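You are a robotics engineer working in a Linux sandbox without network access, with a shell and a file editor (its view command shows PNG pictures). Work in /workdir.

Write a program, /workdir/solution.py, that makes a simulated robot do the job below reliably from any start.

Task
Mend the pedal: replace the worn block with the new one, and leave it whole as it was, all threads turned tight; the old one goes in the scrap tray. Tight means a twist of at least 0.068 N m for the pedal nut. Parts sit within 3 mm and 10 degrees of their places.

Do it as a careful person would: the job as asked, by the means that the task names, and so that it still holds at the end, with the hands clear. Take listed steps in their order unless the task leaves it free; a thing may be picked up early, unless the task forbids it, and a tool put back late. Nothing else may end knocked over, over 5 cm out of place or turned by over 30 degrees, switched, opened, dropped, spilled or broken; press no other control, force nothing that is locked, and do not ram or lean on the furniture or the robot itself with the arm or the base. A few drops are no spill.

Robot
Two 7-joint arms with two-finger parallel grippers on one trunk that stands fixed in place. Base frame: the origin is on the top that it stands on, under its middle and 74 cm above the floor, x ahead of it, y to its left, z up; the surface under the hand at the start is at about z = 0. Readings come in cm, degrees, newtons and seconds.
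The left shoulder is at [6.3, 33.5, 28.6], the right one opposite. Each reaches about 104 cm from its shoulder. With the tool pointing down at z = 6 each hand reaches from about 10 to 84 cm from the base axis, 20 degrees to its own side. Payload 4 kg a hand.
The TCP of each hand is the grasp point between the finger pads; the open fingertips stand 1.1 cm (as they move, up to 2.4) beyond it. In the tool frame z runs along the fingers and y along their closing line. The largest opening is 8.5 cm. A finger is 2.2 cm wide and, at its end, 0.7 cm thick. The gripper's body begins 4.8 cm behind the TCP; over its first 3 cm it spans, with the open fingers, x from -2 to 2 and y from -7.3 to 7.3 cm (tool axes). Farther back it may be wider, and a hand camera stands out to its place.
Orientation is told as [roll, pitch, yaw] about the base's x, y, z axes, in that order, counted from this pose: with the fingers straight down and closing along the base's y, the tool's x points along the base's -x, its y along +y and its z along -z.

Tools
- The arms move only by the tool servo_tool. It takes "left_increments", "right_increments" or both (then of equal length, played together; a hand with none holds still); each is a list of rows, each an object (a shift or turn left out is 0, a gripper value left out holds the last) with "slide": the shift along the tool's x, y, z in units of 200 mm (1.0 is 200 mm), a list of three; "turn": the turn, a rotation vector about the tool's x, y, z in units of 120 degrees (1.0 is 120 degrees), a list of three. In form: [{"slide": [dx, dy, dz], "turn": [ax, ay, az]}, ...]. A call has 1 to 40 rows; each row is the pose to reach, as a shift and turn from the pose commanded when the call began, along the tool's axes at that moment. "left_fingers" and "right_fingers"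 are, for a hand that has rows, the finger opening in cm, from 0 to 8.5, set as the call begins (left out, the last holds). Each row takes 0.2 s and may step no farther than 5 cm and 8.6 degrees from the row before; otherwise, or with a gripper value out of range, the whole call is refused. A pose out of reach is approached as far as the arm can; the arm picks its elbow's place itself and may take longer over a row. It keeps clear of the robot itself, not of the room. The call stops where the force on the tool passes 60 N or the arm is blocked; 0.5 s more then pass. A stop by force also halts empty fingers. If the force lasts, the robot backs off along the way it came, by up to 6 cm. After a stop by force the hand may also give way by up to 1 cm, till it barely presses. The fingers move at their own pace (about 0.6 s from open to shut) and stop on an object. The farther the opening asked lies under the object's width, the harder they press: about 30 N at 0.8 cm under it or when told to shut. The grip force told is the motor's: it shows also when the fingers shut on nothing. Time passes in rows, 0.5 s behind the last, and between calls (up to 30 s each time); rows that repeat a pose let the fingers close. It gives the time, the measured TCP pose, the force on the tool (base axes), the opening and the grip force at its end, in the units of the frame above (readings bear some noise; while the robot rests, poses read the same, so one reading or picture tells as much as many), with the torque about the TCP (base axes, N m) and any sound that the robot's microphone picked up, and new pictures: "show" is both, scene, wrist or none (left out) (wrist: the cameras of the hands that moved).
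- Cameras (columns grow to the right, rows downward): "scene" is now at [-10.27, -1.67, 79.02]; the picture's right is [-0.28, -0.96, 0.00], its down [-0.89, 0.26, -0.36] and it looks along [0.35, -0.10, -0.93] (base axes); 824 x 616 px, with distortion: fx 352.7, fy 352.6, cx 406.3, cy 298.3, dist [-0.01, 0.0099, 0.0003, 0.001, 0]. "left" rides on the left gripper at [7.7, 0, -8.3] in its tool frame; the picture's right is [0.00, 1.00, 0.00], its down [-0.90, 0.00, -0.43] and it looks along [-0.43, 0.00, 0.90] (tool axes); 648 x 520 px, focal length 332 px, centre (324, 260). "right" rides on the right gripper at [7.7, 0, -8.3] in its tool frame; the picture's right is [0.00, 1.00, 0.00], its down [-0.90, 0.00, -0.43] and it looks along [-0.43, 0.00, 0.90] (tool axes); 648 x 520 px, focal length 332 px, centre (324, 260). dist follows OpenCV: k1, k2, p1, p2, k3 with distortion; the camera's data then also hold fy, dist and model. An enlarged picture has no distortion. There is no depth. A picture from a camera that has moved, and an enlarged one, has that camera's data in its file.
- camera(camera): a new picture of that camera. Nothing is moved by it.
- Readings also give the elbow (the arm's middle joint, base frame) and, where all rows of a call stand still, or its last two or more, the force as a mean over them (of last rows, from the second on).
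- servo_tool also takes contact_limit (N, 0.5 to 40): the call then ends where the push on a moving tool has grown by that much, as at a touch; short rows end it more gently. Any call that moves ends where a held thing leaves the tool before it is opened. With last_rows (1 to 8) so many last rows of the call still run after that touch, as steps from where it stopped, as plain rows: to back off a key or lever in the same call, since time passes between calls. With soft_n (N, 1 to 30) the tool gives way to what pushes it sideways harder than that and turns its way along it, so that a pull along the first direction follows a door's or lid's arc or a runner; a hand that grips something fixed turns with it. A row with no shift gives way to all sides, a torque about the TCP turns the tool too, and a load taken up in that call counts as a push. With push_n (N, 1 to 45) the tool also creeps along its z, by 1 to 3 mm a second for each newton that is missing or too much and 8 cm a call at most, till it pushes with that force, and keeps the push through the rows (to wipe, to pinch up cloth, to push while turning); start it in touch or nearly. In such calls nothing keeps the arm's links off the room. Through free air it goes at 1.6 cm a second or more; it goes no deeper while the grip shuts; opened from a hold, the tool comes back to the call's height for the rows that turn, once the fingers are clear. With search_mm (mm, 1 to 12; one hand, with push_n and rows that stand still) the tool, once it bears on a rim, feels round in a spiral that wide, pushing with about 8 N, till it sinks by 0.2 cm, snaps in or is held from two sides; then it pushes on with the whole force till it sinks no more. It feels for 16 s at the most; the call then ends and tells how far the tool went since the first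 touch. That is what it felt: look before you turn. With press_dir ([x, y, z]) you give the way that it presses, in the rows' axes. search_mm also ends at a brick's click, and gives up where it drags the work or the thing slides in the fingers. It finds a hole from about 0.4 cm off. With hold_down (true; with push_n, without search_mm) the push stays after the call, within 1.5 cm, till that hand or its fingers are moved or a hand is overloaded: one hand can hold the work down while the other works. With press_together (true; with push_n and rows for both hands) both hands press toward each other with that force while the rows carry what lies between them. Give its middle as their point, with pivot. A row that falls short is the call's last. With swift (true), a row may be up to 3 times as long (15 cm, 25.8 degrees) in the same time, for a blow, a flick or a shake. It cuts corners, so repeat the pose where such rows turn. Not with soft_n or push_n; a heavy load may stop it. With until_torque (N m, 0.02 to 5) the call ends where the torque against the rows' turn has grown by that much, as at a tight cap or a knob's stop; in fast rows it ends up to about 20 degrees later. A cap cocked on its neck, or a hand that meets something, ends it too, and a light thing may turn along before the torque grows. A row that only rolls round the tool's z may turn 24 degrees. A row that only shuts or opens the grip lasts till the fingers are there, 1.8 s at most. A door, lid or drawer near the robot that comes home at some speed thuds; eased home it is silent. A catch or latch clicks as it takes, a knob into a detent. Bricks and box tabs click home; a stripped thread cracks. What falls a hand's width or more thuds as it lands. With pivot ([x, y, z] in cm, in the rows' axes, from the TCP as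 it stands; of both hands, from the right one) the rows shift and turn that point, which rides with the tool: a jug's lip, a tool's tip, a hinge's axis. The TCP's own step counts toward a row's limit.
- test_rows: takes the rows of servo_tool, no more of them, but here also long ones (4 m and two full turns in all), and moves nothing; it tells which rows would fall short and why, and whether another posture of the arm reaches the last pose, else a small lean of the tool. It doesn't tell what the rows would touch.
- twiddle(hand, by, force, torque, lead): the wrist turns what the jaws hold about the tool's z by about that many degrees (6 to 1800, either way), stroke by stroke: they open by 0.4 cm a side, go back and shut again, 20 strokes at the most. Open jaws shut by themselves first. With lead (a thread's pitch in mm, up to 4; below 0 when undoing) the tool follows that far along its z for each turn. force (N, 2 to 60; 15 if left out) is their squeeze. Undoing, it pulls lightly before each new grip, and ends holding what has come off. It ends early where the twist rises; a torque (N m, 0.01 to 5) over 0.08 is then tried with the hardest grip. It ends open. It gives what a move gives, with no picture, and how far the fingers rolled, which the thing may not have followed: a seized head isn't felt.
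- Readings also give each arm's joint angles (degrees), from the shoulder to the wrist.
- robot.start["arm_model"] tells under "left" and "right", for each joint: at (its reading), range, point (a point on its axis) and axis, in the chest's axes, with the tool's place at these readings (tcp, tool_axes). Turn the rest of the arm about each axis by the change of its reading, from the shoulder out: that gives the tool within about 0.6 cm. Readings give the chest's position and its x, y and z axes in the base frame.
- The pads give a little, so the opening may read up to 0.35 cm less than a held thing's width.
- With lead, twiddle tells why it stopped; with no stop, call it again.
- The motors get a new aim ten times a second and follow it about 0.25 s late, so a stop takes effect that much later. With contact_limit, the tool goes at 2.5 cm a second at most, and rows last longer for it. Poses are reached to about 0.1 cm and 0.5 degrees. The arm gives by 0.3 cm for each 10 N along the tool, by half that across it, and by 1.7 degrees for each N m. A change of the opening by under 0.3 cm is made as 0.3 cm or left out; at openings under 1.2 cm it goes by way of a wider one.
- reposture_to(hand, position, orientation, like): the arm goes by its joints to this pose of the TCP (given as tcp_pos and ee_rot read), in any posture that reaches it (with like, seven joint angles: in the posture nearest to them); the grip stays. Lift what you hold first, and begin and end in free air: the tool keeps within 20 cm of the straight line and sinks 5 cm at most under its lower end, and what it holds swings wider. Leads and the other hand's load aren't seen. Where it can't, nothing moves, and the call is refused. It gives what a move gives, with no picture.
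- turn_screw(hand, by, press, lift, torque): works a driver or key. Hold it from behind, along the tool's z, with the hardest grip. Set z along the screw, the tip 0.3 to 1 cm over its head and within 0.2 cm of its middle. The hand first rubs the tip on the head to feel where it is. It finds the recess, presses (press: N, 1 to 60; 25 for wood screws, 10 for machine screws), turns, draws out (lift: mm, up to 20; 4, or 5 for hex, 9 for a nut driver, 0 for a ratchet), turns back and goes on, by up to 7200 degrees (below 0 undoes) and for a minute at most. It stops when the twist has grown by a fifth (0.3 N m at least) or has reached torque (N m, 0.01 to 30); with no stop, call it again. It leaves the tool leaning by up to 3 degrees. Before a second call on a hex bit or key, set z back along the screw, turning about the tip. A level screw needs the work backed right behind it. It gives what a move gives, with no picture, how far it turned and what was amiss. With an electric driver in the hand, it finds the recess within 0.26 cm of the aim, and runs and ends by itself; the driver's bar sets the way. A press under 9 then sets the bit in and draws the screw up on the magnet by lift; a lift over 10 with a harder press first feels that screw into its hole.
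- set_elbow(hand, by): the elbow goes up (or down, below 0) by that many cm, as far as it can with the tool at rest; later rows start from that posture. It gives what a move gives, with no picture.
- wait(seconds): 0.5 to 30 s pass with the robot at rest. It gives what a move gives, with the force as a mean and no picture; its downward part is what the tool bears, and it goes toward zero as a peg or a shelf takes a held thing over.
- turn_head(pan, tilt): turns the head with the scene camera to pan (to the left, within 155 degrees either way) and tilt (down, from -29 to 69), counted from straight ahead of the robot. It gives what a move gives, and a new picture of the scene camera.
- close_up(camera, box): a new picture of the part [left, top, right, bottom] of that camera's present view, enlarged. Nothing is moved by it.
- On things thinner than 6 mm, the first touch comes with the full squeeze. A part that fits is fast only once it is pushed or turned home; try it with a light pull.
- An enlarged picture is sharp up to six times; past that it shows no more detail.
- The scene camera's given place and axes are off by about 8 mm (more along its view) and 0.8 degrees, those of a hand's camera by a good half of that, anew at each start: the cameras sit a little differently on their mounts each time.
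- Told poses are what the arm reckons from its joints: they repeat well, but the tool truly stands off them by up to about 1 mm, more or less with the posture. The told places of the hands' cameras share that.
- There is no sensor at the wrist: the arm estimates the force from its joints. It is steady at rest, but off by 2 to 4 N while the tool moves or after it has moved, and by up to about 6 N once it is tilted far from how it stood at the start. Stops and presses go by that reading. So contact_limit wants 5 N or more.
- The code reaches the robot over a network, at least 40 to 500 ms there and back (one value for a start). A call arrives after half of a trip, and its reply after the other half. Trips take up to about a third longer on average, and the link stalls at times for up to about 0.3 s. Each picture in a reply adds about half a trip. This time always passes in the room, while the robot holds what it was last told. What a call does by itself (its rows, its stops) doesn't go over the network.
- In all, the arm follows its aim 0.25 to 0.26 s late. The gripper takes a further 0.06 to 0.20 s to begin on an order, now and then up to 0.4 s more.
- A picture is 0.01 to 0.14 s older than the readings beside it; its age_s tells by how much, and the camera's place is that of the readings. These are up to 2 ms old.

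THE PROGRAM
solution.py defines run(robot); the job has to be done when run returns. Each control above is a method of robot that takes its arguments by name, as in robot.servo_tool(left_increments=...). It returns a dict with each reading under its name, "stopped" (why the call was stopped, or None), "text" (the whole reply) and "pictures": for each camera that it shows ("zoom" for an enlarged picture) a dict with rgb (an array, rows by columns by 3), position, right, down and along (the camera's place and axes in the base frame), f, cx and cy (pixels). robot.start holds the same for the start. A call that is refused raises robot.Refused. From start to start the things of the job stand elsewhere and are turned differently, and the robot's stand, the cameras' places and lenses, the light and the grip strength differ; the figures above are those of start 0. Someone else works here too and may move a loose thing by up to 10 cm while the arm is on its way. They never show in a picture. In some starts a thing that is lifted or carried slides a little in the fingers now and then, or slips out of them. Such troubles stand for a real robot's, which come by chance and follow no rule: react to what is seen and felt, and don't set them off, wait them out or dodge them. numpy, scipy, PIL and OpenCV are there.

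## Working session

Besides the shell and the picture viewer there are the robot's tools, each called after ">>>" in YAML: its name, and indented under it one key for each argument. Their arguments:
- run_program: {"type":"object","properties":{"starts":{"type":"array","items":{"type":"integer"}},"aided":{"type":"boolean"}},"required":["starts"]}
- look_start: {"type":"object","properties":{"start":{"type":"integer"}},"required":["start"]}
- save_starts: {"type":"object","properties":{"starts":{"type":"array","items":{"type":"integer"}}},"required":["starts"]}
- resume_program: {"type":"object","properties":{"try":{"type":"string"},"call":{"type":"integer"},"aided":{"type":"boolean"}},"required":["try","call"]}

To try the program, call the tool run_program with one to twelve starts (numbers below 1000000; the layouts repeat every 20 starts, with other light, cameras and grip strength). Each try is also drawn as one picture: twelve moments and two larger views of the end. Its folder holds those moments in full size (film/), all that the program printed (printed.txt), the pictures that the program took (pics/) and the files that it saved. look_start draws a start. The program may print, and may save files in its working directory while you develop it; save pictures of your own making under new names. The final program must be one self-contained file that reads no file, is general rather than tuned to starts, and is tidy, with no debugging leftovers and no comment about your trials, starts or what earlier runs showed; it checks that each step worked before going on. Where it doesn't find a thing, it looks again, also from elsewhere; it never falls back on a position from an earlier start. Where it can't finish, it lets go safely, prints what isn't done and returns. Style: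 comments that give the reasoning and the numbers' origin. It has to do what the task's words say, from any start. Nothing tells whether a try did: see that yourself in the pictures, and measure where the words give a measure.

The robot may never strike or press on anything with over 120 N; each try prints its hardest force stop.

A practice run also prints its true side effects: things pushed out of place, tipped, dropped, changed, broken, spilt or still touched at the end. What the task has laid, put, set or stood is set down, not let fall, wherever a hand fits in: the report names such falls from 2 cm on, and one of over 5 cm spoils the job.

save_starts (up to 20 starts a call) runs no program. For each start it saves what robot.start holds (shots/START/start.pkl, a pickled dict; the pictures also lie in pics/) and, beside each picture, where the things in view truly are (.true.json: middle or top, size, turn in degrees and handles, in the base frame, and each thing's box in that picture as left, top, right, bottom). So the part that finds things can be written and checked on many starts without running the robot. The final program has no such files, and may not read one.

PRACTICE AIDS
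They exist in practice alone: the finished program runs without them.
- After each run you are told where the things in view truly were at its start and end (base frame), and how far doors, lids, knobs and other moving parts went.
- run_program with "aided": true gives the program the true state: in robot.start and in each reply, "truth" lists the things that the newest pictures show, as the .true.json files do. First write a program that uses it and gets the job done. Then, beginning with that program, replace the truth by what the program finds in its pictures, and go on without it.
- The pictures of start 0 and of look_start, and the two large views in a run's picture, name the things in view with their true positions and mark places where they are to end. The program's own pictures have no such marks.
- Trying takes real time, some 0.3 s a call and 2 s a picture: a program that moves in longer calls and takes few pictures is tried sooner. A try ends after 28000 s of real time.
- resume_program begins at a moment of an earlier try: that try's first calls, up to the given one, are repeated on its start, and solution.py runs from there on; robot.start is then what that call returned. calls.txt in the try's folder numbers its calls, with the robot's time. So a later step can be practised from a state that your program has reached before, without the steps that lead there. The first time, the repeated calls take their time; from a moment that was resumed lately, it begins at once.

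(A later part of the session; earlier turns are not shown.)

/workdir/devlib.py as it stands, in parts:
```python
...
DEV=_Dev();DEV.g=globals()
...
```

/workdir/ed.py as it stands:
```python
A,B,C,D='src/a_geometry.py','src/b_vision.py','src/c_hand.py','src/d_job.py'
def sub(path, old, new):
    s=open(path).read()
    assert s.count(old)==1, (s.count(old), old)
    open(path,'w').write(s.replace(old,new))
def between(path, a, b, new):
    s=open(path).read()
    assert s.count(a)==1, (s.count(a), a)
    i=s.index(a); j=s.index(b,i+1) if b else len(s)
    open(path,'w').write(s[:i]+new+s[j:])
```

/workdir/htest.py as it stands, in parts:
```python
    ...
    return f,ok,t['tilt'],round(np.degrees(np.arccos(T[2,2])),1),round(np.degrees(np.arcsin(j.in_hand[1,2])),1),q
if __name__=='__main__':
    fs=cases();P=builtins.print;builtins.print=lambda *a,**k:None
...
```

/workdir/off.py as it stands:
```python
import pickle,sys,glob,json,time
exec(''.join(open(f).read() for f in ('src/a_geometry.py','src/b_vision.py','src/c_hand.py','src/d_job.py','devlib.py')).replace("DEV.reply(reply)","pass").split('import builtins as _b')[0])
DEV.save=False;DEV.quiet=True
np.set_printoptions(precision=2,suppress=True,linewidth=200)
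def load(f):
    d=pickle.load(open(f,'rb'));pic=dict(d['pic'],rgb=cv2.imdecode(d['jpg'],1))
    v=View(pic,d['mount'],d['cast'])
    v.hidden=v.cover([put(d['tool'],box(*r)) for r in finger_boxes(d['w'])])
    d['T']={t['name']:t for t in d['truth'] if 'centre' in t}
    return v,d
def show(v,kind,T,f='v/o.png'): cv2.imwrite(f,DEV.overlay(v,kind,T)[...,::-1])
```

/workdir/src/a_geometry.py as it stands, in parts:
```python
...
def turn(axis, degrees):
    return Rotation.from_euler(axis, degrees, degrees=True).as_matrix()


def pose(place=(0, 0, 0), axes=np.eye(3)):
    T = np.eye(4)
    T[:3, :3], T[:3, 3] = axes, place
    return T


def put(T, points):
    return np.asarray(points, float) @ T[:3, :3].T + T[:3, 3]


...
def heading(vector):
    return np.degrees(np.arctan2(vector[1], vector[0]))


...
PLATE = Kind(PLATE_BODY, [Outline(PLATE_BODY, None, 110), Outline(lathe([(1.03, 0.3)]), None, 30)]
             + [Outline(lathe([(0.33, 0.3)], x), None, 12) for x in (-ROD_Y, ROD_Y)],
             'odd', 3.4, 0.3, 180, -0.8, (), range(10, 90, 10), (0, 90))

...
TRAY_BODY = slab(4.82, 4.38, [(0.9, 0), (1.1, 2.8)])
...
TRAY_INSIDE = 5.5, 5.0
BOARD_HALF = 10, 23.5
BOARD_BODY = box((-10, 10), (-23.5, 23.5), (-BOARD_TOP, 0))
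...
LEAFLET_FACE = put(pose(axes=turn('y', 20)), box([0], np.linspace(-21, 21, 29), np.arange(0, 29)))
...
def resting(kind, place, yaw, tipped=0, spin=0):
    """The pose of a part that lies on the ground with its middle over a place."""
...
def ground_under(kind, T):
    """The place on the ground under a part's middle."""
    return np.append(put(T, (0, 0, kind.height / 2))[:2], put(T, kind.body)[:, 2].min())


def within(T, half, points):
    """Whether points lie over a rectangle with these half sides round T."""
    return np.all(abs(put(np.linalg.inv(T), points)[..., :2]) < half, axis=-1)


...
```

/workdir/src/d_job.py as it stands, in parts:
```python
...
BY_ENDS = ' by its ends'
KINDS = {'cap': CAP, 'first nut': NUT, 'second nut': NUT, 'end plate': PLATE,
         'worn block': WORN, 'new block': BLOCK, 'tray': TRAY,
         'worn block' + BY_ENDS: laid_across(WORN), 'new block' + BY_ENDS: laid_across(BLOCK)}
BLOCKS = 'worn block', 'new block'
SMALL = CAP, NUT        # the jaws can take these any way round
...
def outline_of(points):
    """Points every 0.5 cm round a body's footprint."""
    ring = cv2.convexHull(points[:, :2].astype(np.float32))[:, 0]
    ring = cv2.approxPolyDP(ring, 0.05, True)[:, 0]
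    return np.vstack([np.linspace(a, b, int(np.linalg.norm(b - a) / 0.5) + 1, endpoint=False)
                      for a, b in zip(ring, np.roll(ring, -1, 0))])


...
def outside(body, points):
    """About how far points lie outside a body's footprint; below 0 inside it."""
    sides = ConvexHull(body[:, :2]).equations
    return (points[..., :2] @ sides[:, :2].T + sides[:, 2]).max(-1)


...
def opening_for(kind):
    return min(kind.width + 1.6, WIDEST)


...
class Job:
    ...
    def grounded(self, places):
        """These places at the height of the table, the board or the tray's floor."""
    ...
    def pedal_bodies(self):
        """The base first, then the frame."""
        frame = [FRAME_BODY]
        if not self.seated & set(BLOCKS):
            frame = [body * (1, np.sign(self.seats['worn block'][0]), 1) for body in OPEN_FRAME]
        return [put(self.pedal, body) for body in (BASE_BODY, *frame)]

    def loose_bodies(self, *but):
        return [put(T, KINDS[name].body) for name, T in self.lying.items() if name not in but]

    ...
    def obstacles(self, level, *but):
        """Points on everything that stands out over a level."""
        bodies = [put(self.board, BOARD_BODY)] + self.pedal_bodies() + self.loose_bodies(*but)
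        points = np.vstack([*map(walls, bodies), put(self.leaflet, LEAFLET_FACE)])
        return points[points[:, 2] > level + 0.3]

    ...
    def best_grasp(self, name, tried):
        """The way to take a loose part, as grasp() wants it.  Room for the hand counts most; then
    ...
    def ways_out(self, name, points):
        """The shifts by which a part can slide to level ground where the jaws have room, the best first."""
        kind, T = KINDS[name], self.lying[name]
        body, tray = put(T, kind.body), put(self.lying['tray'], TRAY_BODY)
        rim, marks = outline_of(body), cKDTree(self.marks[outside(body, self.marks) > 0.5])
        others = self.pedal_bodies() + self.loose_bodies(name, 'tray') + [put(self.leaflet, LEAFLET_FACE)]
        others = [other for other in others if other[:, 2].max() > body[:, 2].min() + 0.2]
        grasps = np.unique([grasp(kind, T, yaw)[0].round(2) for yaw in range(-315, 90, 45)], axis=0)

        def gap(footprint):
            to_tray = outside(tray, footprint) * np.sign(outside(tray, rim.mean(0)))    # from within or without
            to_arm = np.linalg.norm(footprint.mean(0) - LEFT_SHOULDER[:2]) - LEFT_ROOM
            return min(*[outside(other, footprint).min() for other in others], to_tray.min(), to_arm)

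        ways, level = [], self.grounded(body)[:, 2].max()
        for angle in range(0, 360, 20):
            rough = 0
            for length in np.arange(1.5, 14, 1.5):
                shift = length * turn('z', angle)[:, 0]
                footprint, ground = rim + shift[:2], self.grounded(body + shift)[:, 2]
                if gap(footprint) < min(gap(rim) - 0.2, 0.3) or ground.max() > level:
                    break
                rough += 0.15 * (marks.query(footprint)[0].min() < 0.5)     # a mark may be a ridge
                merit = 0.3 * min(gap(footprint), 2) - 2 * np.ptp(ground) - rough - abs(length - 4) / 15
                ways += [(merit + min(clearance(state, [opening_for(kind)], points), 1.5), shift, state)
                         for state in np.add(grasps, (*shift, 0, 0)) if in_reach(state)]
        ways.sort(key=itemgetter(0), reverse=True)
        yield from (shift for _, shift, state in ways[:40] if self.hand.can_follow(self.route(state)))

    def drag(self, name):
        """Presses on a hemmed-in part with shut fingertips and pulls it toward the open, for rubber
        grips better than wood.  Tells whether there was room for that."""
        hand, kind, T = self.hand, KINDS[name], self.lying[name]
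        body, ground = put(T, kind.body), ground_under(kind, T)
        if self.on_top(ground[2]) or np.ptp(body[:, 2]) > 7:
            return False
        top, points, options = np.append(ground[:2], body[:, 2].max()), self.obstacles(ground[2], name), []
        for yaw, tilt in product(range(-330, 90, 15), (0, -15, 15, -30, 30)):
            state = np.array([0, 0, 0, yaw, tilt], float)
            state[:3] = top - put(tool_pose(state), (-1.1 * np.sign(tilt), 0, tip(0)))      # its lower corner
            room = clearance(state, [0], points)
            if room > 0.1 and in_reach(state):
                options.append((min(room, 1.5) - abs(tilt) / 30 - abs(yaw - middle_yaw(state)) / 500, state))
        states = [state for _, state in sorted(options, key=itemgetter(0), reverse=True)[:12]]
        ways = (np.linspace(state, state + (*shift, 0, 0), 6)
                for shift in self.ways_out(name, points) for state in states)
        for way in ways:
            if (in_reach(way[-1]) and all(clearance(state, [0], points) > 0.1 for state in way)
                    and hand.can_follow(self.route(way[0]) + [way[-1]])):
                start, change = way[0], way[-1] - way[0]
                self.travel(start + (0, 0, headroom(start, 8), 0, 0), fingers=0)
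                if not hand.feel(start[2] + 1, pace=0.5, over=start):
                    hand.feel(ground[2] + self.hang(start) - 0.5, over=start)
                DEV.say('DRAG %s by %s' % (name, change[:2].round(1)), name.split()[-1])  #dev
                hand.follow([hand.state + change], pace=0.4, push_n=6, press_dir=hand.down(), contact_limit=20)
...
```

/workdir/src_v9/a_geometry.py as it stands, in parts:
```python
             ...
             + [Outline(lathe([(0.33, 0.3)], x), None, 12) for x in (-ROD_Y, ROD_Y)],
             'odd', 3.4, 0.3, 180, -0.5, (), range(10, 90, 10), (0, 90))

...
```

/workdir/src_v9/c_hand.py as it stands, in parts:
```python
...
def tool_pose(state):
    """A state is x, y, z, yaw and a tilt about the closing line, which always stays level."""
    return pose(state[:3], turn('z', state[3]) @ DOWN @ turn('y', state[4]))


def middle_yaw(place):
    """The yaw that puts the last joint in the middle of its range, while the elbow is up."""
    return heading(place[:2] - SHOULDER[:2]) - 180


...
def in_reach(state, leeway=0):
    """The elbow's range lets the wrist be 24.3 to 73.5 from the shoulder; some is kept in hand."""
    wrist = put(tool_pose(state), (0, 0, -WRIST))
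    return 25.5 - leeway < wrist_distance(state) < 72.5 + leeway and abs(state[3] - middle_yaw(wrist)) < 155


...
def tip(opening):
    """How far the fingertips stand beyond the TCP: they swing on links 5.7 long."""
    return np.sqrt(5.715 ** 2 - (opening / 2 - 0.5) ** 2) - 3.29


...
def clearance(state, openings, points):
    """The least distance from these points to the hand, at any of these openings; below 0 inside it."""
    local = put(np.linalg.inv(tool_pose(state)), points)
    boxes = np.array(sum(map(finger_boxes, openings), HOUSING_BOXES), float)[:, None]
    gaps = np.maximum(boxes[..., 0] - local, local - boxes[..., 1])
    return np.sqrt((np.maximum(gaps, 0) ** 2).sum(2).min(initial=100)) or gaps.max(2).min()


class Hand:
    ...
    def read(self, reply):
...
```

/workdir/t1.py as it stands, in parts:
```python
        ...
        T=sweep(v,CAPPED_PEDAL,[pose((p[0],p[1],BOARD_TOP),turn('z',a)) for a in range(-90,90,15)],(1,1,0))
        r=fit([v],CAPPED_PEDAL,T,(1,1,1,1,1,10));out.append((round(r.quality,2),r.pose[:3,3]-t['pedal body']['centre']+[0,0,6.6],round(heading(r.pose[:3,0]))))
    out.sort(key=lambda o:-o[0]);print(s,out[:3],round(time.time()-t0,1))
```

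```bash
cd /workdir; for d in runs/059_*; do echo == $d; grep -E 'INJECT|DROPPED|SLID |TROUBLE|MOVED|searched|set down end|closed on end' $d/log.txt | sed -E 's/ F \[.*//; s/ el \[.*//' | cut -c1-170 | head -34; grep -A1 'CAP near' $d/log.txt | tail -2 >/dev/null; grep 'CAP [nf]' $d/log.txt | sed -n 5,6p; done
```

```text
== runs/059_start113
[ 442.1] closed on end plate: p [28.62  8.03 14.67] yaw -90.2 tilt -0.1 w 3.35
[ 458.4] set down end plate: p [23.06 20.1   3.22] yaw -60.1 tilt 0.6 w 3.35
INJECT laid end plate [23.0, 20.1, 1.1] y-57 t0 | pedal cap [30.0, -18.0, 0.7] y-90 t0 [[0.0, -0.0, 1.0], [23.06, 20.09, 0.88]]
[ 481.0] closed on end plate: p [23.06 20.15  3.19] yaw -57.6 tilt 0.1 w 3.41
[ 520.5] closed on end plate: p [28.65  8.04 14.74] yaw -90.0 tilt 0.0 w 3.35
[ 536.5] set down end plate: p [23.01 19.03  3.22] yaw -30.0 tilt 0.2 w 3.35
INJECT laid end plate [23.0, 19.0, 1.1] y-30 t0 | pedal cap [30.0, -18.0, 0.7] y-90 t0 [[0.0, -0.0, 1.0], [23.05, 19.01, 0.88]]
[ 559.7] closed on end plate: p [23.02 19.08  3.2 ] yaw -29.7 tilt -0.1 w 3.41
[ 598.8] closed on end plate: p [28.65  7.97 14.67] yaw -89.9 tilt -0.2 w 3.35
   SLID end plate [0.07 0.02 1.32] t1 -> [ 0.07 -0.02  1.64] t1 at 605.9 (held 4.0 s)
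[ 615.5] set down end plate: p [23.   22.01  3.2 ] yaw -89.9 tilt -0.1 w 3.41
INJECT laid end plate [23.0, 22.1, 1.1] y-90 t0 | pedal cap [30.0, -18.0, 0.7] y-90 t0 [[-0.0, -0.01, 1.0], [23.04, 22.11, 0.87]]
[ 638.3] closed on end plate: p [23.02 22.28  3.22] yaw -89.8 tilt 0.3 w 3.41
[ 674.8] closed on end plate: p [28.65  7.99 14.71] yaw -90.3 tilt 0.2 w 3.35
   SLID end plate [ 0.07 -0.06  1.3 ] t0 -> [ 0.1  -0.07  1.31] t5 at 688.6 (held 11.0 s)
[ 690.3] set down end plate: p [25.06 24.98  3.21] yaw -90.1 tilt 0.3 w 3.35
INJECT laid end plate [25.0, 25.1, 1.7] y-89 t9 | pedal cap [30.0, -18.0, 0.7] y-90 t0 [[-0.02, -0.16, 0.99], [25.09, 25.02, 1.54]]
[ 726.6] closed on end plate: p [25.16 25.17  3.2 ] yaw -89.5 tilt -0.2 w 3.41
   CAP near [ 3.002e+01 -1.798e+01 -1.000e-02]
   CAP far  [ 29.94 -18.    -0.  ]
== runs/059_start130
[ 393.5] closed on end plate: p [23.56  7.91 14.8 ] yaw -89.8 tilt 0.1 w 3.37
[ 408.1] set down end plate: p [24.04 27.79  3.8 ] yaw -104.6 tilt 0.0 w 3.37
INJECT laid end plate [24.0, 27.8, 2.3] y-105 t1 | pedal cap [24.0, 27.8, 1.6] y-90 t0 [[-0.01, -0.02, 1.0], [24.06, 27.77, 2.24]]
[ 432.5] closed on end plate: p [24.12 27.8   3.25] yaw -104.8 tilt -0.1 w 3.37
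[ 464.7] closed on end plate: p [23.6   7.88 14.7 ] yaw -89.8 tilt -0.3 w 3.37
[ 491.1] set down end plate: p [18.02 18.9   3.25] yaw -60.0 tilt -0.1 w 3.37
INJECT laid end plate [18.0, 18.9, 1.1] y-60 t0 | pedal cap [24.1, 27.6, 1.6] y-89 t0 [[-0.0, -0.0, 1.0], [18.03, 18.91, 0.98]]
[ 509.3] closed on end plate: p [17.96 19.05  3.25] yaw -60.0 tilt 0.1 w 3.40
[ 539.9] closed on end plate: p [23.54  7.8  14.72] yaw -89.8 tilt 0.0 w 3.40
[ 567.8] set down end plate: p [18.13 18.86  3.24] yaw -30.1 tilt 0.0 w 3.40
INJECT laid end plate [18.0, 18.9, 1.1] y-30 t0 | pedal cap [23.9, 27.5, 1.6] y-90 t0 [[-0.0, -0.01, 1.0], [18.03, 18.89, 0.97]]
[ 586.3] closed on end plate: p [17.99 19.05  3.23] yaw -30.1 tilt -0.2 w 3.40
[ 616.7] closed on end plate: p [23.62  7.87 14.76] yaw -90.0 tilt 0.2 w 3.37
[ 643.2] set down end plate: p [18.02 18.96  3.23] yaw -59.9 tilt 0.3 w 3.37
INJECT laid end plate [18.0, 19.0, 1.1] y-56 t0 | pedal cap [23.9, 27.6, 1.6] y-90 t0 [[0.0, -0.0, 1.0], [18.05, 18.96, 0.97]]
   MOVED end plate [18.  19.   1.1] -> [17.5 22.   1.1] y-56 t0 at 654.4 tcp [18.05, 18.92, 4.8]
[ 683.9] closed on end plate: p [17.39 22.33  3.26] yaw -236.7 tilt -0.2 w 3.40
   CAP near [24.03 27.89  0.95]
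   CAP far  [24.04 27.79  0.95]
== runs/059_start16
[ 420.3] closed on end plate: p [23.5  -1.82 14.74] yaw -89.6 tilt 0.1 w 3.35
[ 435.7] set down end plate: p [28.89 10.31  3.75] yaw -135.0 tilt 0.1 w 3.35
INJECT laid end plate [28.9, 10.2, 2.3] y-136 t2 | pedal cap [28.9, 10.1, 1.6] y-180 t0 [[0.0, 0.02, 1.0], [28.85, 10.25, 2.3]]
[ 469.4] closed on end plate: p [28.8  10.29  3.31] yaw -135.2 tilt -0.2 w 3.35
[ 504.3] closed on end plate: p [23.5  -1.87 14.81] yaw -90.3 tilt 0.2 w 3.35
[ 519.3] set down end plate: p [28.79 10.26  3.75] yaw -135.3 tilt -0.1 w 3.35
INJECT laid end plate [28.9, 10.2, 2.3] y-135 t3 | pedal cap [28.9, 10.1, 1.6] y-180 t0 [[0.01, 0.03, 1.0], [28.78, 10.26, 2.27]]
[ 548.4] closed on end plate: p [28.81 10.38  3.3 ] yaw -135.3 tilt 0.2 w 3.35
[ 585.3] closed on end plate: p [23.5  -1.85 14.75] yaw -90.0 tilt 0.3 w 3.35
[ 600.4] set down end plate: p [28.85 10.26  3.7 ] yaw -134.9 tilt 0.1 w 3.35
INJECT laid end plate [28.9, 10.1, 2.3] y-135 t2 | pedal cap [28.9, 10.0, 1.6] y-179 t0 [[-0.0, 0.02, 1.0], [28.87, 10.21, 2.3]]
[ 625.9] closed on end plate: p [28.83 10.18  3.3 ] yaw -135.2 tilt 0.0 w 3.35
[ 660.4] closed on end plate: p [23.53 -1.79 14.72] yaw -90.0 tilt 0.1 w 3.35
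[ 676.0] set down end plate: p [28.93 10.14  3.68] yaw -135.0 tilt -0.3 w 3.35
INJECT laid end plate [29.0, 10.0, 2.3] y-135 t3 | pedal cap [28.9, 9.9, 1.6] y-178 t0 [[0.0, 0.03, 1.0], [28.85, 10.1, 2.27]]
[ 701.5] closed on end plate: p [28.89 10.08  3.29] yaw -135.0 tilt 0.2 w 3.35
   CAP near [28.81 10.16  0.95]
   CAP far  [28.84 10.23  0.94]
== runs/059_start19
[ 400.5] closed on end plate: p [28.4   8.06 14.7 ] yaw -89.8 tilt 0.2 w 3.36
[ 416.3] set down end plate: p [32.98 26.26  3.64] yaw -119.9 tilt 0.2 w 3.36
INJECT laid end plate [33.1, 26.2, 2.3] y-120 t3 | pedal cap [33.0, 26.2, 1.6] y-120 t0 [[0.02, 0.03, 1.0], [32.98, 26.25, 2.13]]
[ 441.4] closed on end plate: p [32.78 26.36  3.15] yaw -120.2 tilt 0.4 w 3.36
[ 463.8] searched end plate: over home -0.11: p [28.36  7.99 14.14] yaw -89.2 tilt 3.5 w 3.36
[ 485.1] closed on end plate: p [28.36  8.09 14.72] yaw -89.6 tilt 0.3 w 3.36
   SLID end plate [-0.11  0.11  1.37] t0 -> [-2.13  5.27 18.06] t180 at 489.4 (held 1.6 s)
[ 489.4] DROPPED end plate: p [29.86 14.02 19.21] yaw -99.7 tilt -0.2 w 0.00
   SLID new block [0.18 0.02 4.16] t0 -> [-0.01 -0.01  4.39] t0 at 538.3 (held 6.9 s)
   TROUBLE make_room <- pick_up <- strip <- persist <run_path>.Failed: there is no room to grasp the end plate
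   TROUBLE make_room <- pick_up <- strip <- persist <run_path>.Failed: there is no room to grasp the end plate
   TROUBLE make_room <- pick_up <- strip <- persist <run_path>.Failed: there is no room to grasp the end plate
   TROUBLE make_room <- pick_up <- strip <- persist <- run <run_path>.Failed: there is no room to grasp the end plate
   CAP near [32.91 26.18  0.82]
   CAP far  [32.9  26.22  0.84]
== runs/059_start2
[ 384.3] closed on end plate: p [28.42  2.88 14.7 ] yaw -89.4 tilt 0.0 w 3.36
[ 398.6] set down end plate: p [33.49 15.94  3.67] yaw -119.9 tilt 0.0 w 3.36
INJECT laid end plate [33.6, 16.1, 2.3] y-120 t10 | pedal cap [33.8, 16.0, 1.6] y-151 t0 [[-0.08, 0.03, 1.0], [33.52, 16.05, 2.1]]
[ 418.3] closed on end plate: p [33.55 16.08  3.66] yaw -119.3 tilt -0.2 w 3.36
[ 434.9] set down end plate: p [22.73 13.99  3.18] yaw -89.9 tilt -0.7 w 3.36
[ 453.6] closed on end plate: p [22.72 14.11  3.18] yaw -90.1 tilt 0.1 w 3.41
[ 485.5] closed on end plate: p [28.36  2.93 14.62] yaw -89.6 tilt 0.4 w 3.36
[ 511.9] set down end plate: p [22.61 19.91  3.17] yaw -149.9 tilt 0.2 w 3.36
INJECT laid end plate [22.8, 19.9, 1.1] y-150 t0 | pedal cap [33.9, 15.9, 1.6] y-151 t0 [[-0.0, 0.0, 1.0], [22.67, 19.87, 0.89]]
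[ 530.8] closed on end plate: p [22.72 19.96  3.16] yaw -149.9 tilt 0.1 w 3.41
[ 563.9] closed on end plate: p [28.38  2.99 14.64] yaw -89.6 tilt 0.1 w 3.36
[ 578.3] set down end plate: p [33.69 15.98  3.65] yaw -120.0 tilt 0.0 w 3.36
INJECT laid end plate [33.8, 16.0, 2.3] y-120 t9 | pedal cap [34.0, 15.9, 1.6] y-151 t0 [[-0.08, 0.03, 1.0], [33.68, 15.97, 2.11]]
[ 597.8] closed on end plate: p [33.63 15.9   3.59] yaw -118.6 tilt 0.3 w 3.36
[ 614.6] set down end plate: p [22.69 13.86  3.19] yaw -60.3 tilt -0.2 w 3.36
[ 633.8] closed on end plate: p [22.75 14.05  3.23] yaw -61.4 tilt 0.1 w 3.41
[ 664.5] closed on end plate: p [28.35  2.96 14.68] yaw -89.9 tilt 0.2 w 3.36
[ 678.3] set down end plate: p [33.7  15.75  3.65] yaw -119.9 tilt 0.4 w 3.36
INJECT laid end plate [33.8, 15.8, 2.3] y-119 t4 | pedal cap [33.9, 15.8, 1.6] y-151 t0 [[-0.04, -0.01, 1.0], [33.73, 15.73, 2.16]]
[ 699.2] closed on end plate: p [33.75 15.73  3.54] yaw -119.3 tilt 0.1 w 3.41
[ 716.3] set down end plate: p [24.78 19.91  3.17] yaw -180.3 tilt -0.8 w 3.41
[ 749.2] closed on end plate: p [24.97 19.92  3.16] yaw -179.7 tilt 0.0 w 3.41
   CAP near [33.7  15.95  0.86]
   CAP far  [33.53 15.96  0.87]
== runs/059_start7
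[ 397.5] closed on end plate: p [23.6  17.85 14.72] yaw -90.4 tilt -0.2 w 3.35
[ 412.6] set down end plate: p [29.14 29.89  3.72] yaw -135.4 tilt 0.1 w 3.35
INJECT laid end plate [29.2, 30.0, 2.3] y-133 t2 | pedal cap [29.2, 29.9, 1.6] y180 t0 [[0.02, 0.01, 1.0], [29.17, 29.92, 2.23]]
[ 433.7] closed on end plate: p [29.1  30.    3.21] yaw -133.2 tilt 0.0 w 3.35
   SLID end plate [0.05 0.02 0.93] t2 -> [0.   0.07 2.  ] t3 at 440.4 (held 4.7 s)
[ 468.7] closed on end plate: p [23.61 17.91 14.72] yaw -90.1 tilt 0.2 w 3.35
[ 483.5] set down end plate: p [29.21 29.88  3.67] yaw -135.0 tilt 0.1 w 3.35
INJECT laid end plate [29.2, 30.0, 2.3] y-135 t8 | pedal cap [29.1, 29.8, 1.6] y-179 t0 [[0.07, 0.1, 0.99], [29.27, 29.97, 2.22]]
[ 518.4] closed on end plate: p [29.28 30.08  3.22] yaw -135.4 tilt 0.2 w 3.35
[ 552.8] closed on end plate: p [23.58 17.91 14.68] yaw -90.1 tilt 0.0 w 3.35
[ 568.1] set down end plate: p [29.14 29.62  3.67] yaw -134.9 tilt 0.0 w 3.35
INJECT laid end plate [29.2, 29.7, 2.3] y-135 t5 | pedal cap [29.1, 29.6, 1.6] y-178 t0 [[0.06, 0.05, 1.0], [29.15, 29.64, 2.22]]
[ 598.3] closed on end plate: p [29.18 29.63  3.23] yaw -134.9 tilt 0.1 w 3.35
[ 632.1] closed on end plate: p [23.6  17.89 14.69] yaw -90.0 tilt 0.2 w 3.35
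[ 647.5] set down end plate: p [29.17 29.56  3.66] yaw -135.1 tilt 0.2 w 3.35
INJECT laid end plate [29.2, 29.6, 2.3] y-135 t3 | pedal cap [29.2, 29.5, 1.6] y-178 t0 [[-0.01, 0.03, 1.0], [29.2, 29.58, 2.26]]
[ 681.8] closed on end plate: p [29.17 29.58  3.26] yaw -135.5 tilt 0.2 w 3.35
   SLID end plate [ 0.07 -0.04  0.99] t3 -> [-0.02  0.04  1.98] t2 at 687.8 (held 4.0 s)
   CAP near [29.14 29.94  0.92]
   CAP far  [29.21 29.89  0.92]
```

```bash
cd /workdir; rm -r src; cp -r src_v9 src; python3 - <<'E'
from ed import *
sub(A,"'odd', 3.4, 0.3, 180, -0.5,","'odd', 3.4, 0.3, 180, -0.8,")
E
n=$(grep -n 'DROPPED' runs/059_start19/log.txt | head -1 | cut -d: -f1); sed -n "$((n)),\$p" runs/059_start19/log.txt | grep -v -E 'fit#|truth|doubt' | cut -c1-200 | head -40; grep LEAFLET runs/059_start19/log.txt; grep BOARD runs/059_start19/log.txt
```

```text
[ 489.4] DROPPED end plate: p [29.86 14.02 19.21] yaw -99.7 tilt -0.2 w 0.00 F [ 0.3 -0.4 -0.3] el [22.71, -14.0, 62.2]  
   CAP near [32.79 26.06  0.84]
   CAP far  [32.78 26.07  0.84]
   grasp new block [  29.8   16.8    8.8 -135.1    0. ] 0.0 0 merit 3.4
[ 529.3] closed on new block: p [29.74 16.67  8.89] yaw -134.5 tilt -0.2 w 2.32 F [0.5 0.2 0.4] el [22.5, -7.8, 57.99]  
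   spot for new block [21.9  1.1  8.9  0.  -0.2] need 2
   SLID new block [0.18 0.02 4.16] t0 -> [-0.01 -0.01  4.39] t0 at 538.3 (held 6.9 s)
[ 545.1] set down new block: p [21.92  1.06  9.11] yaw -0.2 tilt 0.3 w 2.32 F [ 0.6 -2.1 -0.9] el [25.19, -19.6, 63.6]  
   TROUBLE make_room <- pick_up <- strip <- persist <run_path>.Failed: there is no room to grasp the end plate
   CAP near [32.78 26.07  0.84]
   CAP far  [32.78 26.09  0.84]
   TROUBLE make_room <- pick_up <- strip <- persist <run_path>.Failed: there is no room to grasp the end plate
   CAP near [32.78 26.09  0.84]
   CAP far  [32.78 26.05  0.84]
   TROUBLE make_room <- pick_up <- strip <- persist <run_path>.Failed: there is no room to grasp the end plate
   TROUBLE make_room <- pick_up <- strip <- persist <- run <run_path>.Failed: there is no room to grasp the end plate
Stopped there is no room to grasp the end plate
b.persist(job.strip, 'end plate')
    ~~~~~~~~~~~^^^^^^^^^^^^^^^^^^^^^^^^
  File "solution.py", line 1735, in persist
    if step(name):
       ~~~~^^^^^^
  File "solution.py", line 1756, in strip
    self.pick_up(name)
    ~~~~~~~~~~~~^^^^^^
  File "solution.py", line 1308, in pick_up
    self.make_room(name)
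    ~~~~~~~~~~~~~~^^^^^^
  File "solution.py", line 1398, in make_room
    raise Failed(f'there is no room to grasp the {name}')
<run_path>.Failed: there is no room to grasp the end plate

rubber block [28.5, 11.3, 9.4] y-90 t0 | new block [21.9, 1.0, 4.7] y0 t0 | end plate [34.5, 11.0, 1.1] y-96 t180 | pedal nut [29.9, -17.9, 0.6] y-1 t0 | pedal nut [21.0, 18.1, 1.5] y-90 t0 | pedal ca
      fit#22 LEAFLET q 0.45 seen 1.00 at [39.71  9.73 -0.05] yaw 0.5 tilt 0.0
      fit#21 BOARD q 0.93 seen 0.61 at [27.83  8.07  0.85] yaw -0.1 tilt 0.0
```

View /workdir/runs/059_start19/film.png

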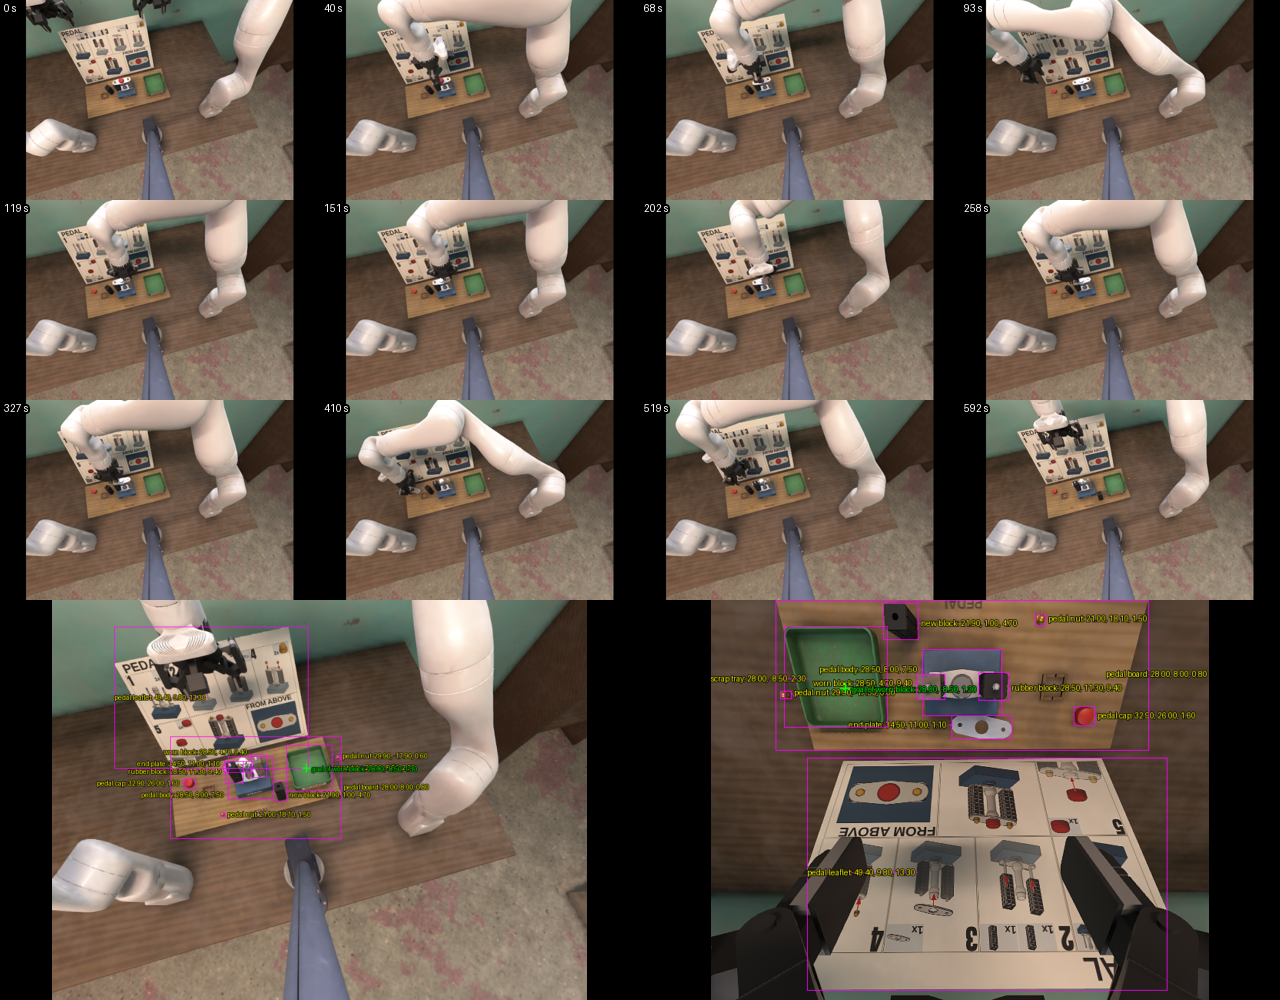

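```bash
cd /workdir; nproc; cat > plan.py <<'E'
import sys
exec(open('off.py').read())
from multiprocessing import Pool
import builtins
NAME=sys.argv[1];N=int(sys.argv[2])
class FakeHand:
    width=0;place=np.zeros(3)
    state=np.array([25,8,33,0,0.])
    def can_follow(s,states): return True
    def feel(s,z,**k): s.state=np.array(k['over']);s.place=s.state[:3];return True
    def follow(s,*a,**k): pass
    def rise(s,*a,**k): pass
    def down(s): return [0,0,1]
def make(k):
    th={}
    for f in glob.glob('shots/%d/pics/*.true.json'%k):
        th.update({t['name']:t for t in json.load(open(f))['things'] if 'centre' in t})
    j=Job.__new__(Job);j.hand=FakeHand();j.held=None;j.used=[]
    j.pedal=pose((*th['pedal body']['centre'][:2],0.9));j.board=j.pedal@pose((-0.5,0,0))
    L=th['pedal leaflet'];R=turn('z',L['yaw']+90);j.leaflet=pose(np.array([*L['centre'][:2],0])-9.65*R[:,0],R)
    j.seats={'worn block':(-3.3,4.7)}
    j.seated={'worn block'} if NAME not in BLOCKS else set()
    j.lying={'tray':pose((*th['scrap tray']['centre'][:2],0.9))}
    if NAME!='new block': j.lying['new block']=pose((*th['new block']['centre'][:2],0.9),turn('z',th['new block']['yaw']))
    j.marks=np.vstack([outline_of(b) for b in j.pedal_bodies()[:1]+[put(j.lying['tray'],TRAY_BODY),put(j.board,BOARD_BODY)]])
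    j.travel=lambda *a,**k:None;j.see=lambda n:True
    return j
def one(seed):
    rng=np.random.default_rng(seed);j=make(seed%20);kind=KINDS[NAME];DEV.say=lambda *a:None
    while True:
        p=j.pedal[:3,3]+(*rng.normal(0,(7,9)),0);p=j.grounded(p)
        T=resting(kind,p,rng.uniform(0,360),90 if NAME in BLOCKS else 0);b=put(T,kind.body);rim=outline_of(b)
        tray=put(j.lying['tray'],TRAY_BODY)
        if np.ptp(j.grounded(b)[:,2])>0.1 and not within(j.board,np.subtract(BOARD_HALF,0.5),p): continue
        if p[0]<10 or any(outside(o,rim).min()<0.05 for o in j.pedal_bodies()[:1]+j.loose_bodies('tray')+[put(j.leaflet,LEAFLET_FACE)]) or outside(put(j.leaflet,LEAFLET_FACE),p)<0: continue
        if outside(tray,rim).min()<0.05 and not within(j.lying['tray'],TRAY_INSIDE,b).all(): continue
        break
    j.lying[NAME]=T;hist='';t0=time.time()
    for _ in range(7):
        way=j.best_grasp(NAME,[])
        if way: hist+='G%d'%way[1];break
        if NAME in BLOCKS:
            laid=NAME+BY_ENDS;T=j.lying.pop(NAME);j.lying[laid]=resting(KINDS[laid],ground_under(kind,T),heading(T[:3,2])+90)
            w=j.best_grasp(laid,[]);del j.lying[laid];j.lying[NAME]=T
            if w: hist+='E';break
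        if j.drag(NAME):
            hist+='d';T=j.lying[NAME];continue
        if 'new block' in j.lying and NAME!='new block' and np.linalg.norm((j.lying['new block']-T)[:2,3])<12 and j.best_grasp('new block',[]):
            hist+='m';del j.lying['new block'];continue
        hist+='X';break
    else: hist+='X'
    return seed,hist,(p-j.pedal[:3,3]).round(1),round(heading(T[:3,2 if NAME in BLOCKS else 0])),j.pedal[:2,3],round(-put(np.linalg.inv(j.leaflet),p)[0],1),round(time.time()-t0,1)
if __name__=='__main__':
    P=builtins.print;builtins.print=lambda *a,**k:None
    with Pool(2) as p: res=p.map(one,[int(s) for s in sys.argv[3:]] or range(N),chunksize=2)
    import collections
    P(collections.Counter(r[1] for r in res).most_common(), 'max time',max(r[-1] for r in res))
    for r in res:
        if 'X' in r[1] or len(sys.argv)>3: P(*r)
E
time python3 plan.py 'end plate' 200
```

```text
2
[('G0', 114), ('dG0', 66), ('dddddddX', 14), ('mX', 2), ('ddG0', 1), ('ddddG0', 1), ('mdG0', 1), ('G-7', 1)] max time 8.3
5 dddddddX [11.4  2.5 -0.9] 84 [28.5  8. ] 3.4 7.3
87 mX [5.8 0.3 0. ] -97 [23.5 18. ] 8.4 3.4
88 dddddddX [ 6.7 -4.6  0. ] 74 [33.5  3. ] 5.4 6.9
93 dddddddX [ 7.8 -7.3  0. ] 165 [28.5  8. ] 5.1 4.3
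101 mX [6.  1.7 0. ] 90 [23.5 13. ] 9.9 3.7
106 dddddddX [ 1.  -7.9  0. ] 170 [18.5 -2. ] 10.5 5.0
126 dddddddX [ 7.4 -4.5  0. ] 45 [18.5 -2. ] 4.1 4.3
127 dddddddX [  7.9 -11.5   0. ] 96 [23.5 18. ] 5.9 7.7
132 dddddddX [ 4.4 -8.7  0. ] -11 [28.5 13. ] 12.3 6.5
146 dddddddX [  7.7 -10.7   0. ] -62 [18.5 -2. ] 3.7 5.6
149 dddddddX [11.7 -0.8 -0.9] 80 [28.5  8. ] 4.6 6.5
150 dddddddX [11.3 -7.2 -0.9] -96 [23.5  8. ] 3.0 6.9
161 dddddddX [13.5 11.2 -0.9] 86 [23.5 13. ] 3.8 4.9
165 dddddddX [12.5  5.5 -0.9] -82 [28.5  8. ] 2.1 8.0
173 dddddddX [ 6.9 -0.8  0. ] 101 [28.5  8. ] 6.2 8.3
193 dddddddX [ 7.2 -8.   0. ] -14 [28.5  8. ] 5.6 7.4
real	1m50.462s
user	3m27.800s
sys	0m1.110s
```

```bash
cd /workdir; python3 - <<'E'
from ed import *
sub(D,"for length in np.arange(1.5, 14, 1.5):","for length in np.arange(1.5, 22, 1.5):")
sub(D,"""        top, points, options = np.append(ground[:2], body[:, 2].max()), self.obstacles(ground[2], name), []
        for yaw, tilt in product(range(-330, 90, 15), (0, -15, 15, -30, 30)):
            state = np.array([0, 0, 0, yaw, tilt], float)
            state[:3] = top - put(tool_pose(state), (-1.1 * np.sign(tilt), 0, tip(0)))      # its lower corner
            room = clearance(state, [0], points)
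            if room > 0.1 and in_reach(state):
                options.append((min(room, 1.5) - abs(tilt) / 30 - abs(yaw - middle_yaw(state)) / 500, state))
        states = [state for _, state in sorted(options, key=itemgetter(0), reverse=True)[:12]]
""","""        top, points, options = np.append(ground[:2], body[:, 2].max()), self.obstacles(ground[2], name), []
        # There may be more room over one end of a long part than over its middle.
        length = turn('z', heading(T[:3, 0 if kind is PLATE else 2]))[:, 0]
        for yaw, tilt, off in product(range(-330, 90, 15), (0, -15, 15, -30, 30), (0,) if kind in SMALL else (0, -3, 3)):
            state = np.array([0, 0, 0, yaw, tilt], float)
            state[:3] = top + off * length - put(tool_pose(state), (-1.1 * np.sign(tilt), 0, tip(0)))   # its lower corner
            room = clearance(state, [0], points)
            if room > 0.1 and in_reach(state):
                options.append((min(room, 1.5) - abs(tilt) / 30 - abs(off) / 3 - abs(yaw - middle_yaw(state)) / 500, state))
        states = [state for _, state in sorted(options, key=itemgetter(0), reverse=True)[:24]]
""")
sub(D,"ways = (np.linspace(state, state + (*shift, 0, 0), 6)","ways = (np.linspace(state, state + (*shift, 0, 0), 10)")
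E
time python3 plan.py 'end plate' 0 5 87 88 93 101 106 126 127 132 146 149 150 161 165 173 193
```

```text
[('dddddddX', 13), ('ddG0', 2), ('mX', 1)] max time 15.7
5 dddddddX [11.4  2.5 -0.9] 84 [28.5  8. ] 3.4 12.3
87 mX [5.8 0.3 0. ] -97 [23.5 18. ] 8.4 5.5
88 dddddddX [ 6.7 -4.6  0. ] 74 [33.5  3. ] 5.4 15.0
93 dddddddX [ 7.8 -7.3  0. ] 165 [28.5  8. ] 5.1 12.4
101 ddG0 [6.  1.7 0. ] 90 [23.5 13. ] 9.9 5.1
106 dddddddX [ 1.  -7.9  0. ] 170 [18.5 -2. ] 10.5 9.5
126 dddddddX [ 7.4 -4.5  0. ] 45 [18.5 -2. ] 4.1 10.0
127 dddddddX [  7.9 -11.5   0. ] 96 [23.5 18. ] 5.9 15.7
132 dddddddX [ 4.4 -8.7  0. ] -11 [28.5 13. ] 12.3 9.5
146 dddddddX [  7.7 -10.7   0. ] -62 [18.5 -2. ] 3.7 11.2
149 dddddddX [11.7 -0.8 -0.9] 80 [28.5  8. ] 4.6 9.7
150 dddddddX [11.3 -7.2 -0.9] -96 [23.5  8. ] 3.0 10.1
161 dddddddX [13.5 11.2 -0.9] 86 [23.5 13. ] 3.8 12.9
165 dddddddX [12.5  5.5 -0.9] -82 [28.5  8. ] 2.1 10.5
173 ddG0 [ 6.9 -0.8  0. ] 101 [28.5  8. ] 6.2 3.8
193 dddddddX [ 7.2 -8.   0. ] -14 [28.5  8. ] 5.6 10.2
real	1m28.431s
user	2m42.383s
sys	0m0.490s
```

```bash
cd /workdir; cat > planv.py <<'E'
import sys
seeds=[int(s) for s in sys.argv[2:]];sys.argv=[sys.argv[0],sys.argv[1],'0']
exec(open('plan.py').read().split("if __name__")[0])
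P=builtins.print;builtins.print=lambda *a,**k:None
def show(seed):
    global make
    keep={};mk=make
    def mk2(k):
        j=mk(k);keep['j']=j;d=j.drag;keep['T']=[]
        def drag(n):
            keep['T'].append(j.lying[n]);r=d(n);keep['T'].append(j.lying[n]);return r
        j.drag=drag;return j
    make=mk2;r=one(seed);make=mk;j=keep['j']
    im=np.full((400,520,3),255,np.uint8)
    def dr(b,c,w=1):
        q=(b[:,:2]-j.pedal[:2,3]);px=np.column_stack([260-q[:,1]*9,230-q[:,0]*9]).astype(np.int32);cv2.polylines(im,[cv2.convexHull(px)],True,c,w)
    for b in j.pedal_bodies()+j.loose_bodies(NAME)+[put(j.board,BOARD_BODY),put(j.leaflet,LEAFLET_FACE)]: dr(b,(0,0,0))
    for k,T in enumerate(keep['T']): dr(put(T,KINDS[NAME].body),(0,0,255) if k==0 else (255,20*k,0),2 if k==0 else 1)
    cv2.putText(im,'%d %s'%(seed,r[1]),(5,390),0,0.6,(0,0,0));return im
with Pool(2) as p: ims=p.map(show,seeds)
while len(ims)%3: ims.append(ims[0]*0)
cv2.imwrite('v/m.png',np.vstack([np.hstack(ims[i:i+3]) for i in range(0,len(ims),3)]))
E
python3 planv.py 'end plate' 87 88 93 106 126 127 132 146 193
```

```text
(no output)
```

View /workdir/v/m.png

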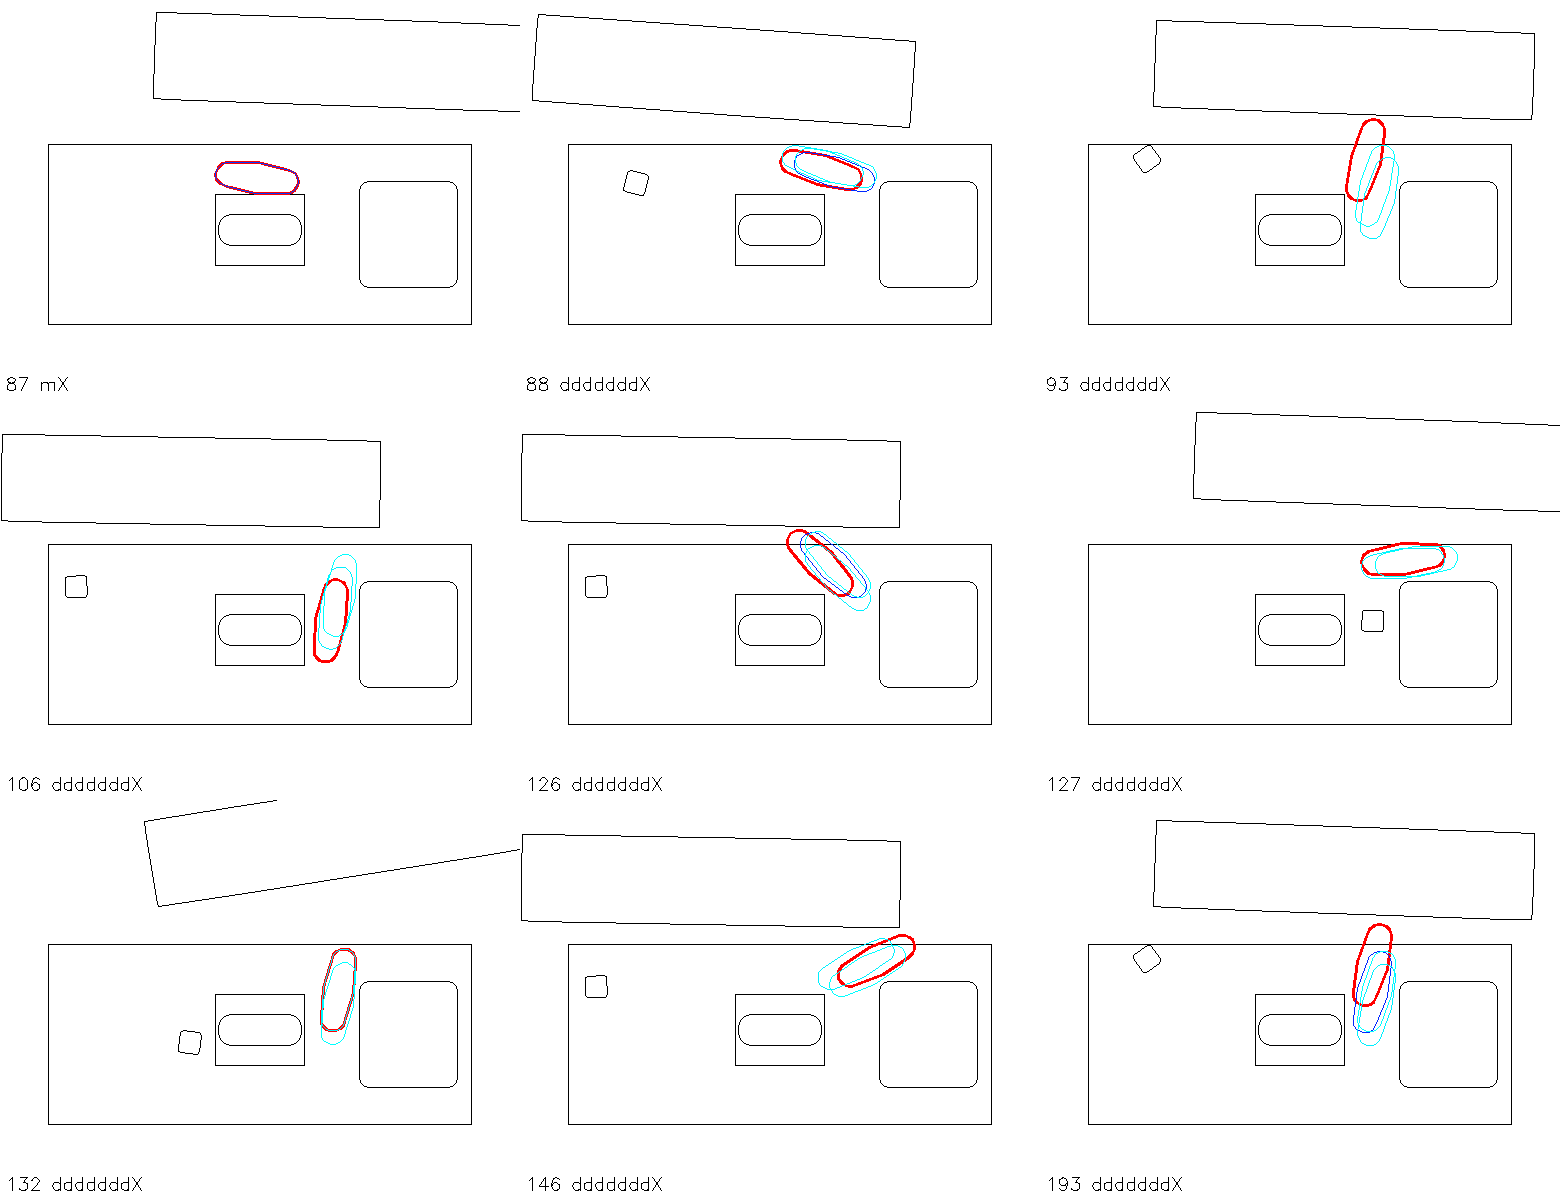

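```bash
cd /workdir; python3 - <<'E'
from ed import *
sub(D,"        for angle in range(0, 360, 20):\n            rough = 0","        for angle in heading(self.pedal[:3, 0]) + np.arange(0, 360, 15):\n            rough = 0")
sub(D,"""                ways += [(merit + min(clearance(state, [opening_for(kind)], points), 1.5), shift, state)
                         for state in np.add(grasps, (*shift, 0, 0)) if in_reach(state)]
""","""                for state in filter(in_reach, np.add(grasps, (*shift, 0, 0))):
                    room = clearance(state, [opening_for(kind)], points)
                    ways.append((merit + min(room, 1.5) + 3 * (room > 0.2), shift, state))
""")
E
time python3 plan.py 'end plate' 0 5 87 88 93 101 106 126 127 132 146 149 150 161 165 173 193; python3 planv.py 'end plate' 87 88 93 106 126 127 132 146 193
```

```text
[('dddddddX', 7), ('dG0', 4), ('ddddG0', 1), ('mX', 1), ('mdG0', 1), ('dG7', 1), ('dddG0', 1)] max time 9.0
5 ddddG0 [11.4  2.5 -0.9] 84 [28.5  8. ] 3.4 4.5
87 mX [5.8 0.3 0. ] -97 [23.5 18. ] 8.4 3.0
88 dddddddX [ 6.7 -4.6  0. ] 74 [33.5  3. ] 5.4 9.0
93 dG0 [ 7.8 -7.3  0. ] 165 [28.5  8. ] 5.1 1.0
101 mdG0 [6.  1.7 0. ] 90 [23.5 13. ] 9.9 3.5
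106 dddddddX [ 1.  -7.9  0. ] 170 [18.5 -2. ] 10.5 6.2
126 dddddddX [ 7.4 -4.5  0. ] 45 [18.5 -2. ] 4.1 5.7
127 dddddddX [  7.9 -11.5   0. ] 96 [23.5 18. ] 5.9 7.3
132 dG0 [ 4.4 -8.7  0. ] -11 [28.5 13. ] 12.3 1.0
146 dG7 [  7.7 -10.7   0. ] -62 [18.5 -2. ] 3.7 1.0
149 dddddddX [11.7 -0.8 -0.9] 80 [28.5  8. ] 4.6 7.8
150 dddG0 [11.3 -7.2 -0.9] -96 [23.5  8. ] 3.0 3.4
161 dddddddX [13.5 11.2 -0.9] 86 [23.5 13. ] 3.8 7.1
165 dddddddX [12.5  5.5 -0.9] -82 [28.5  8. ] 2.1 6.8
173 dG0 [ 6.9 -0.8  0. ] 101 [28.5  8. ] 6.2 1.2
193 dG0 [ 7.2 -8.   0. ] -14 [28.5  8. ] 5.6 1.2
real	0m37.220s
user	1m9.451s
sys	0m0.175s
```

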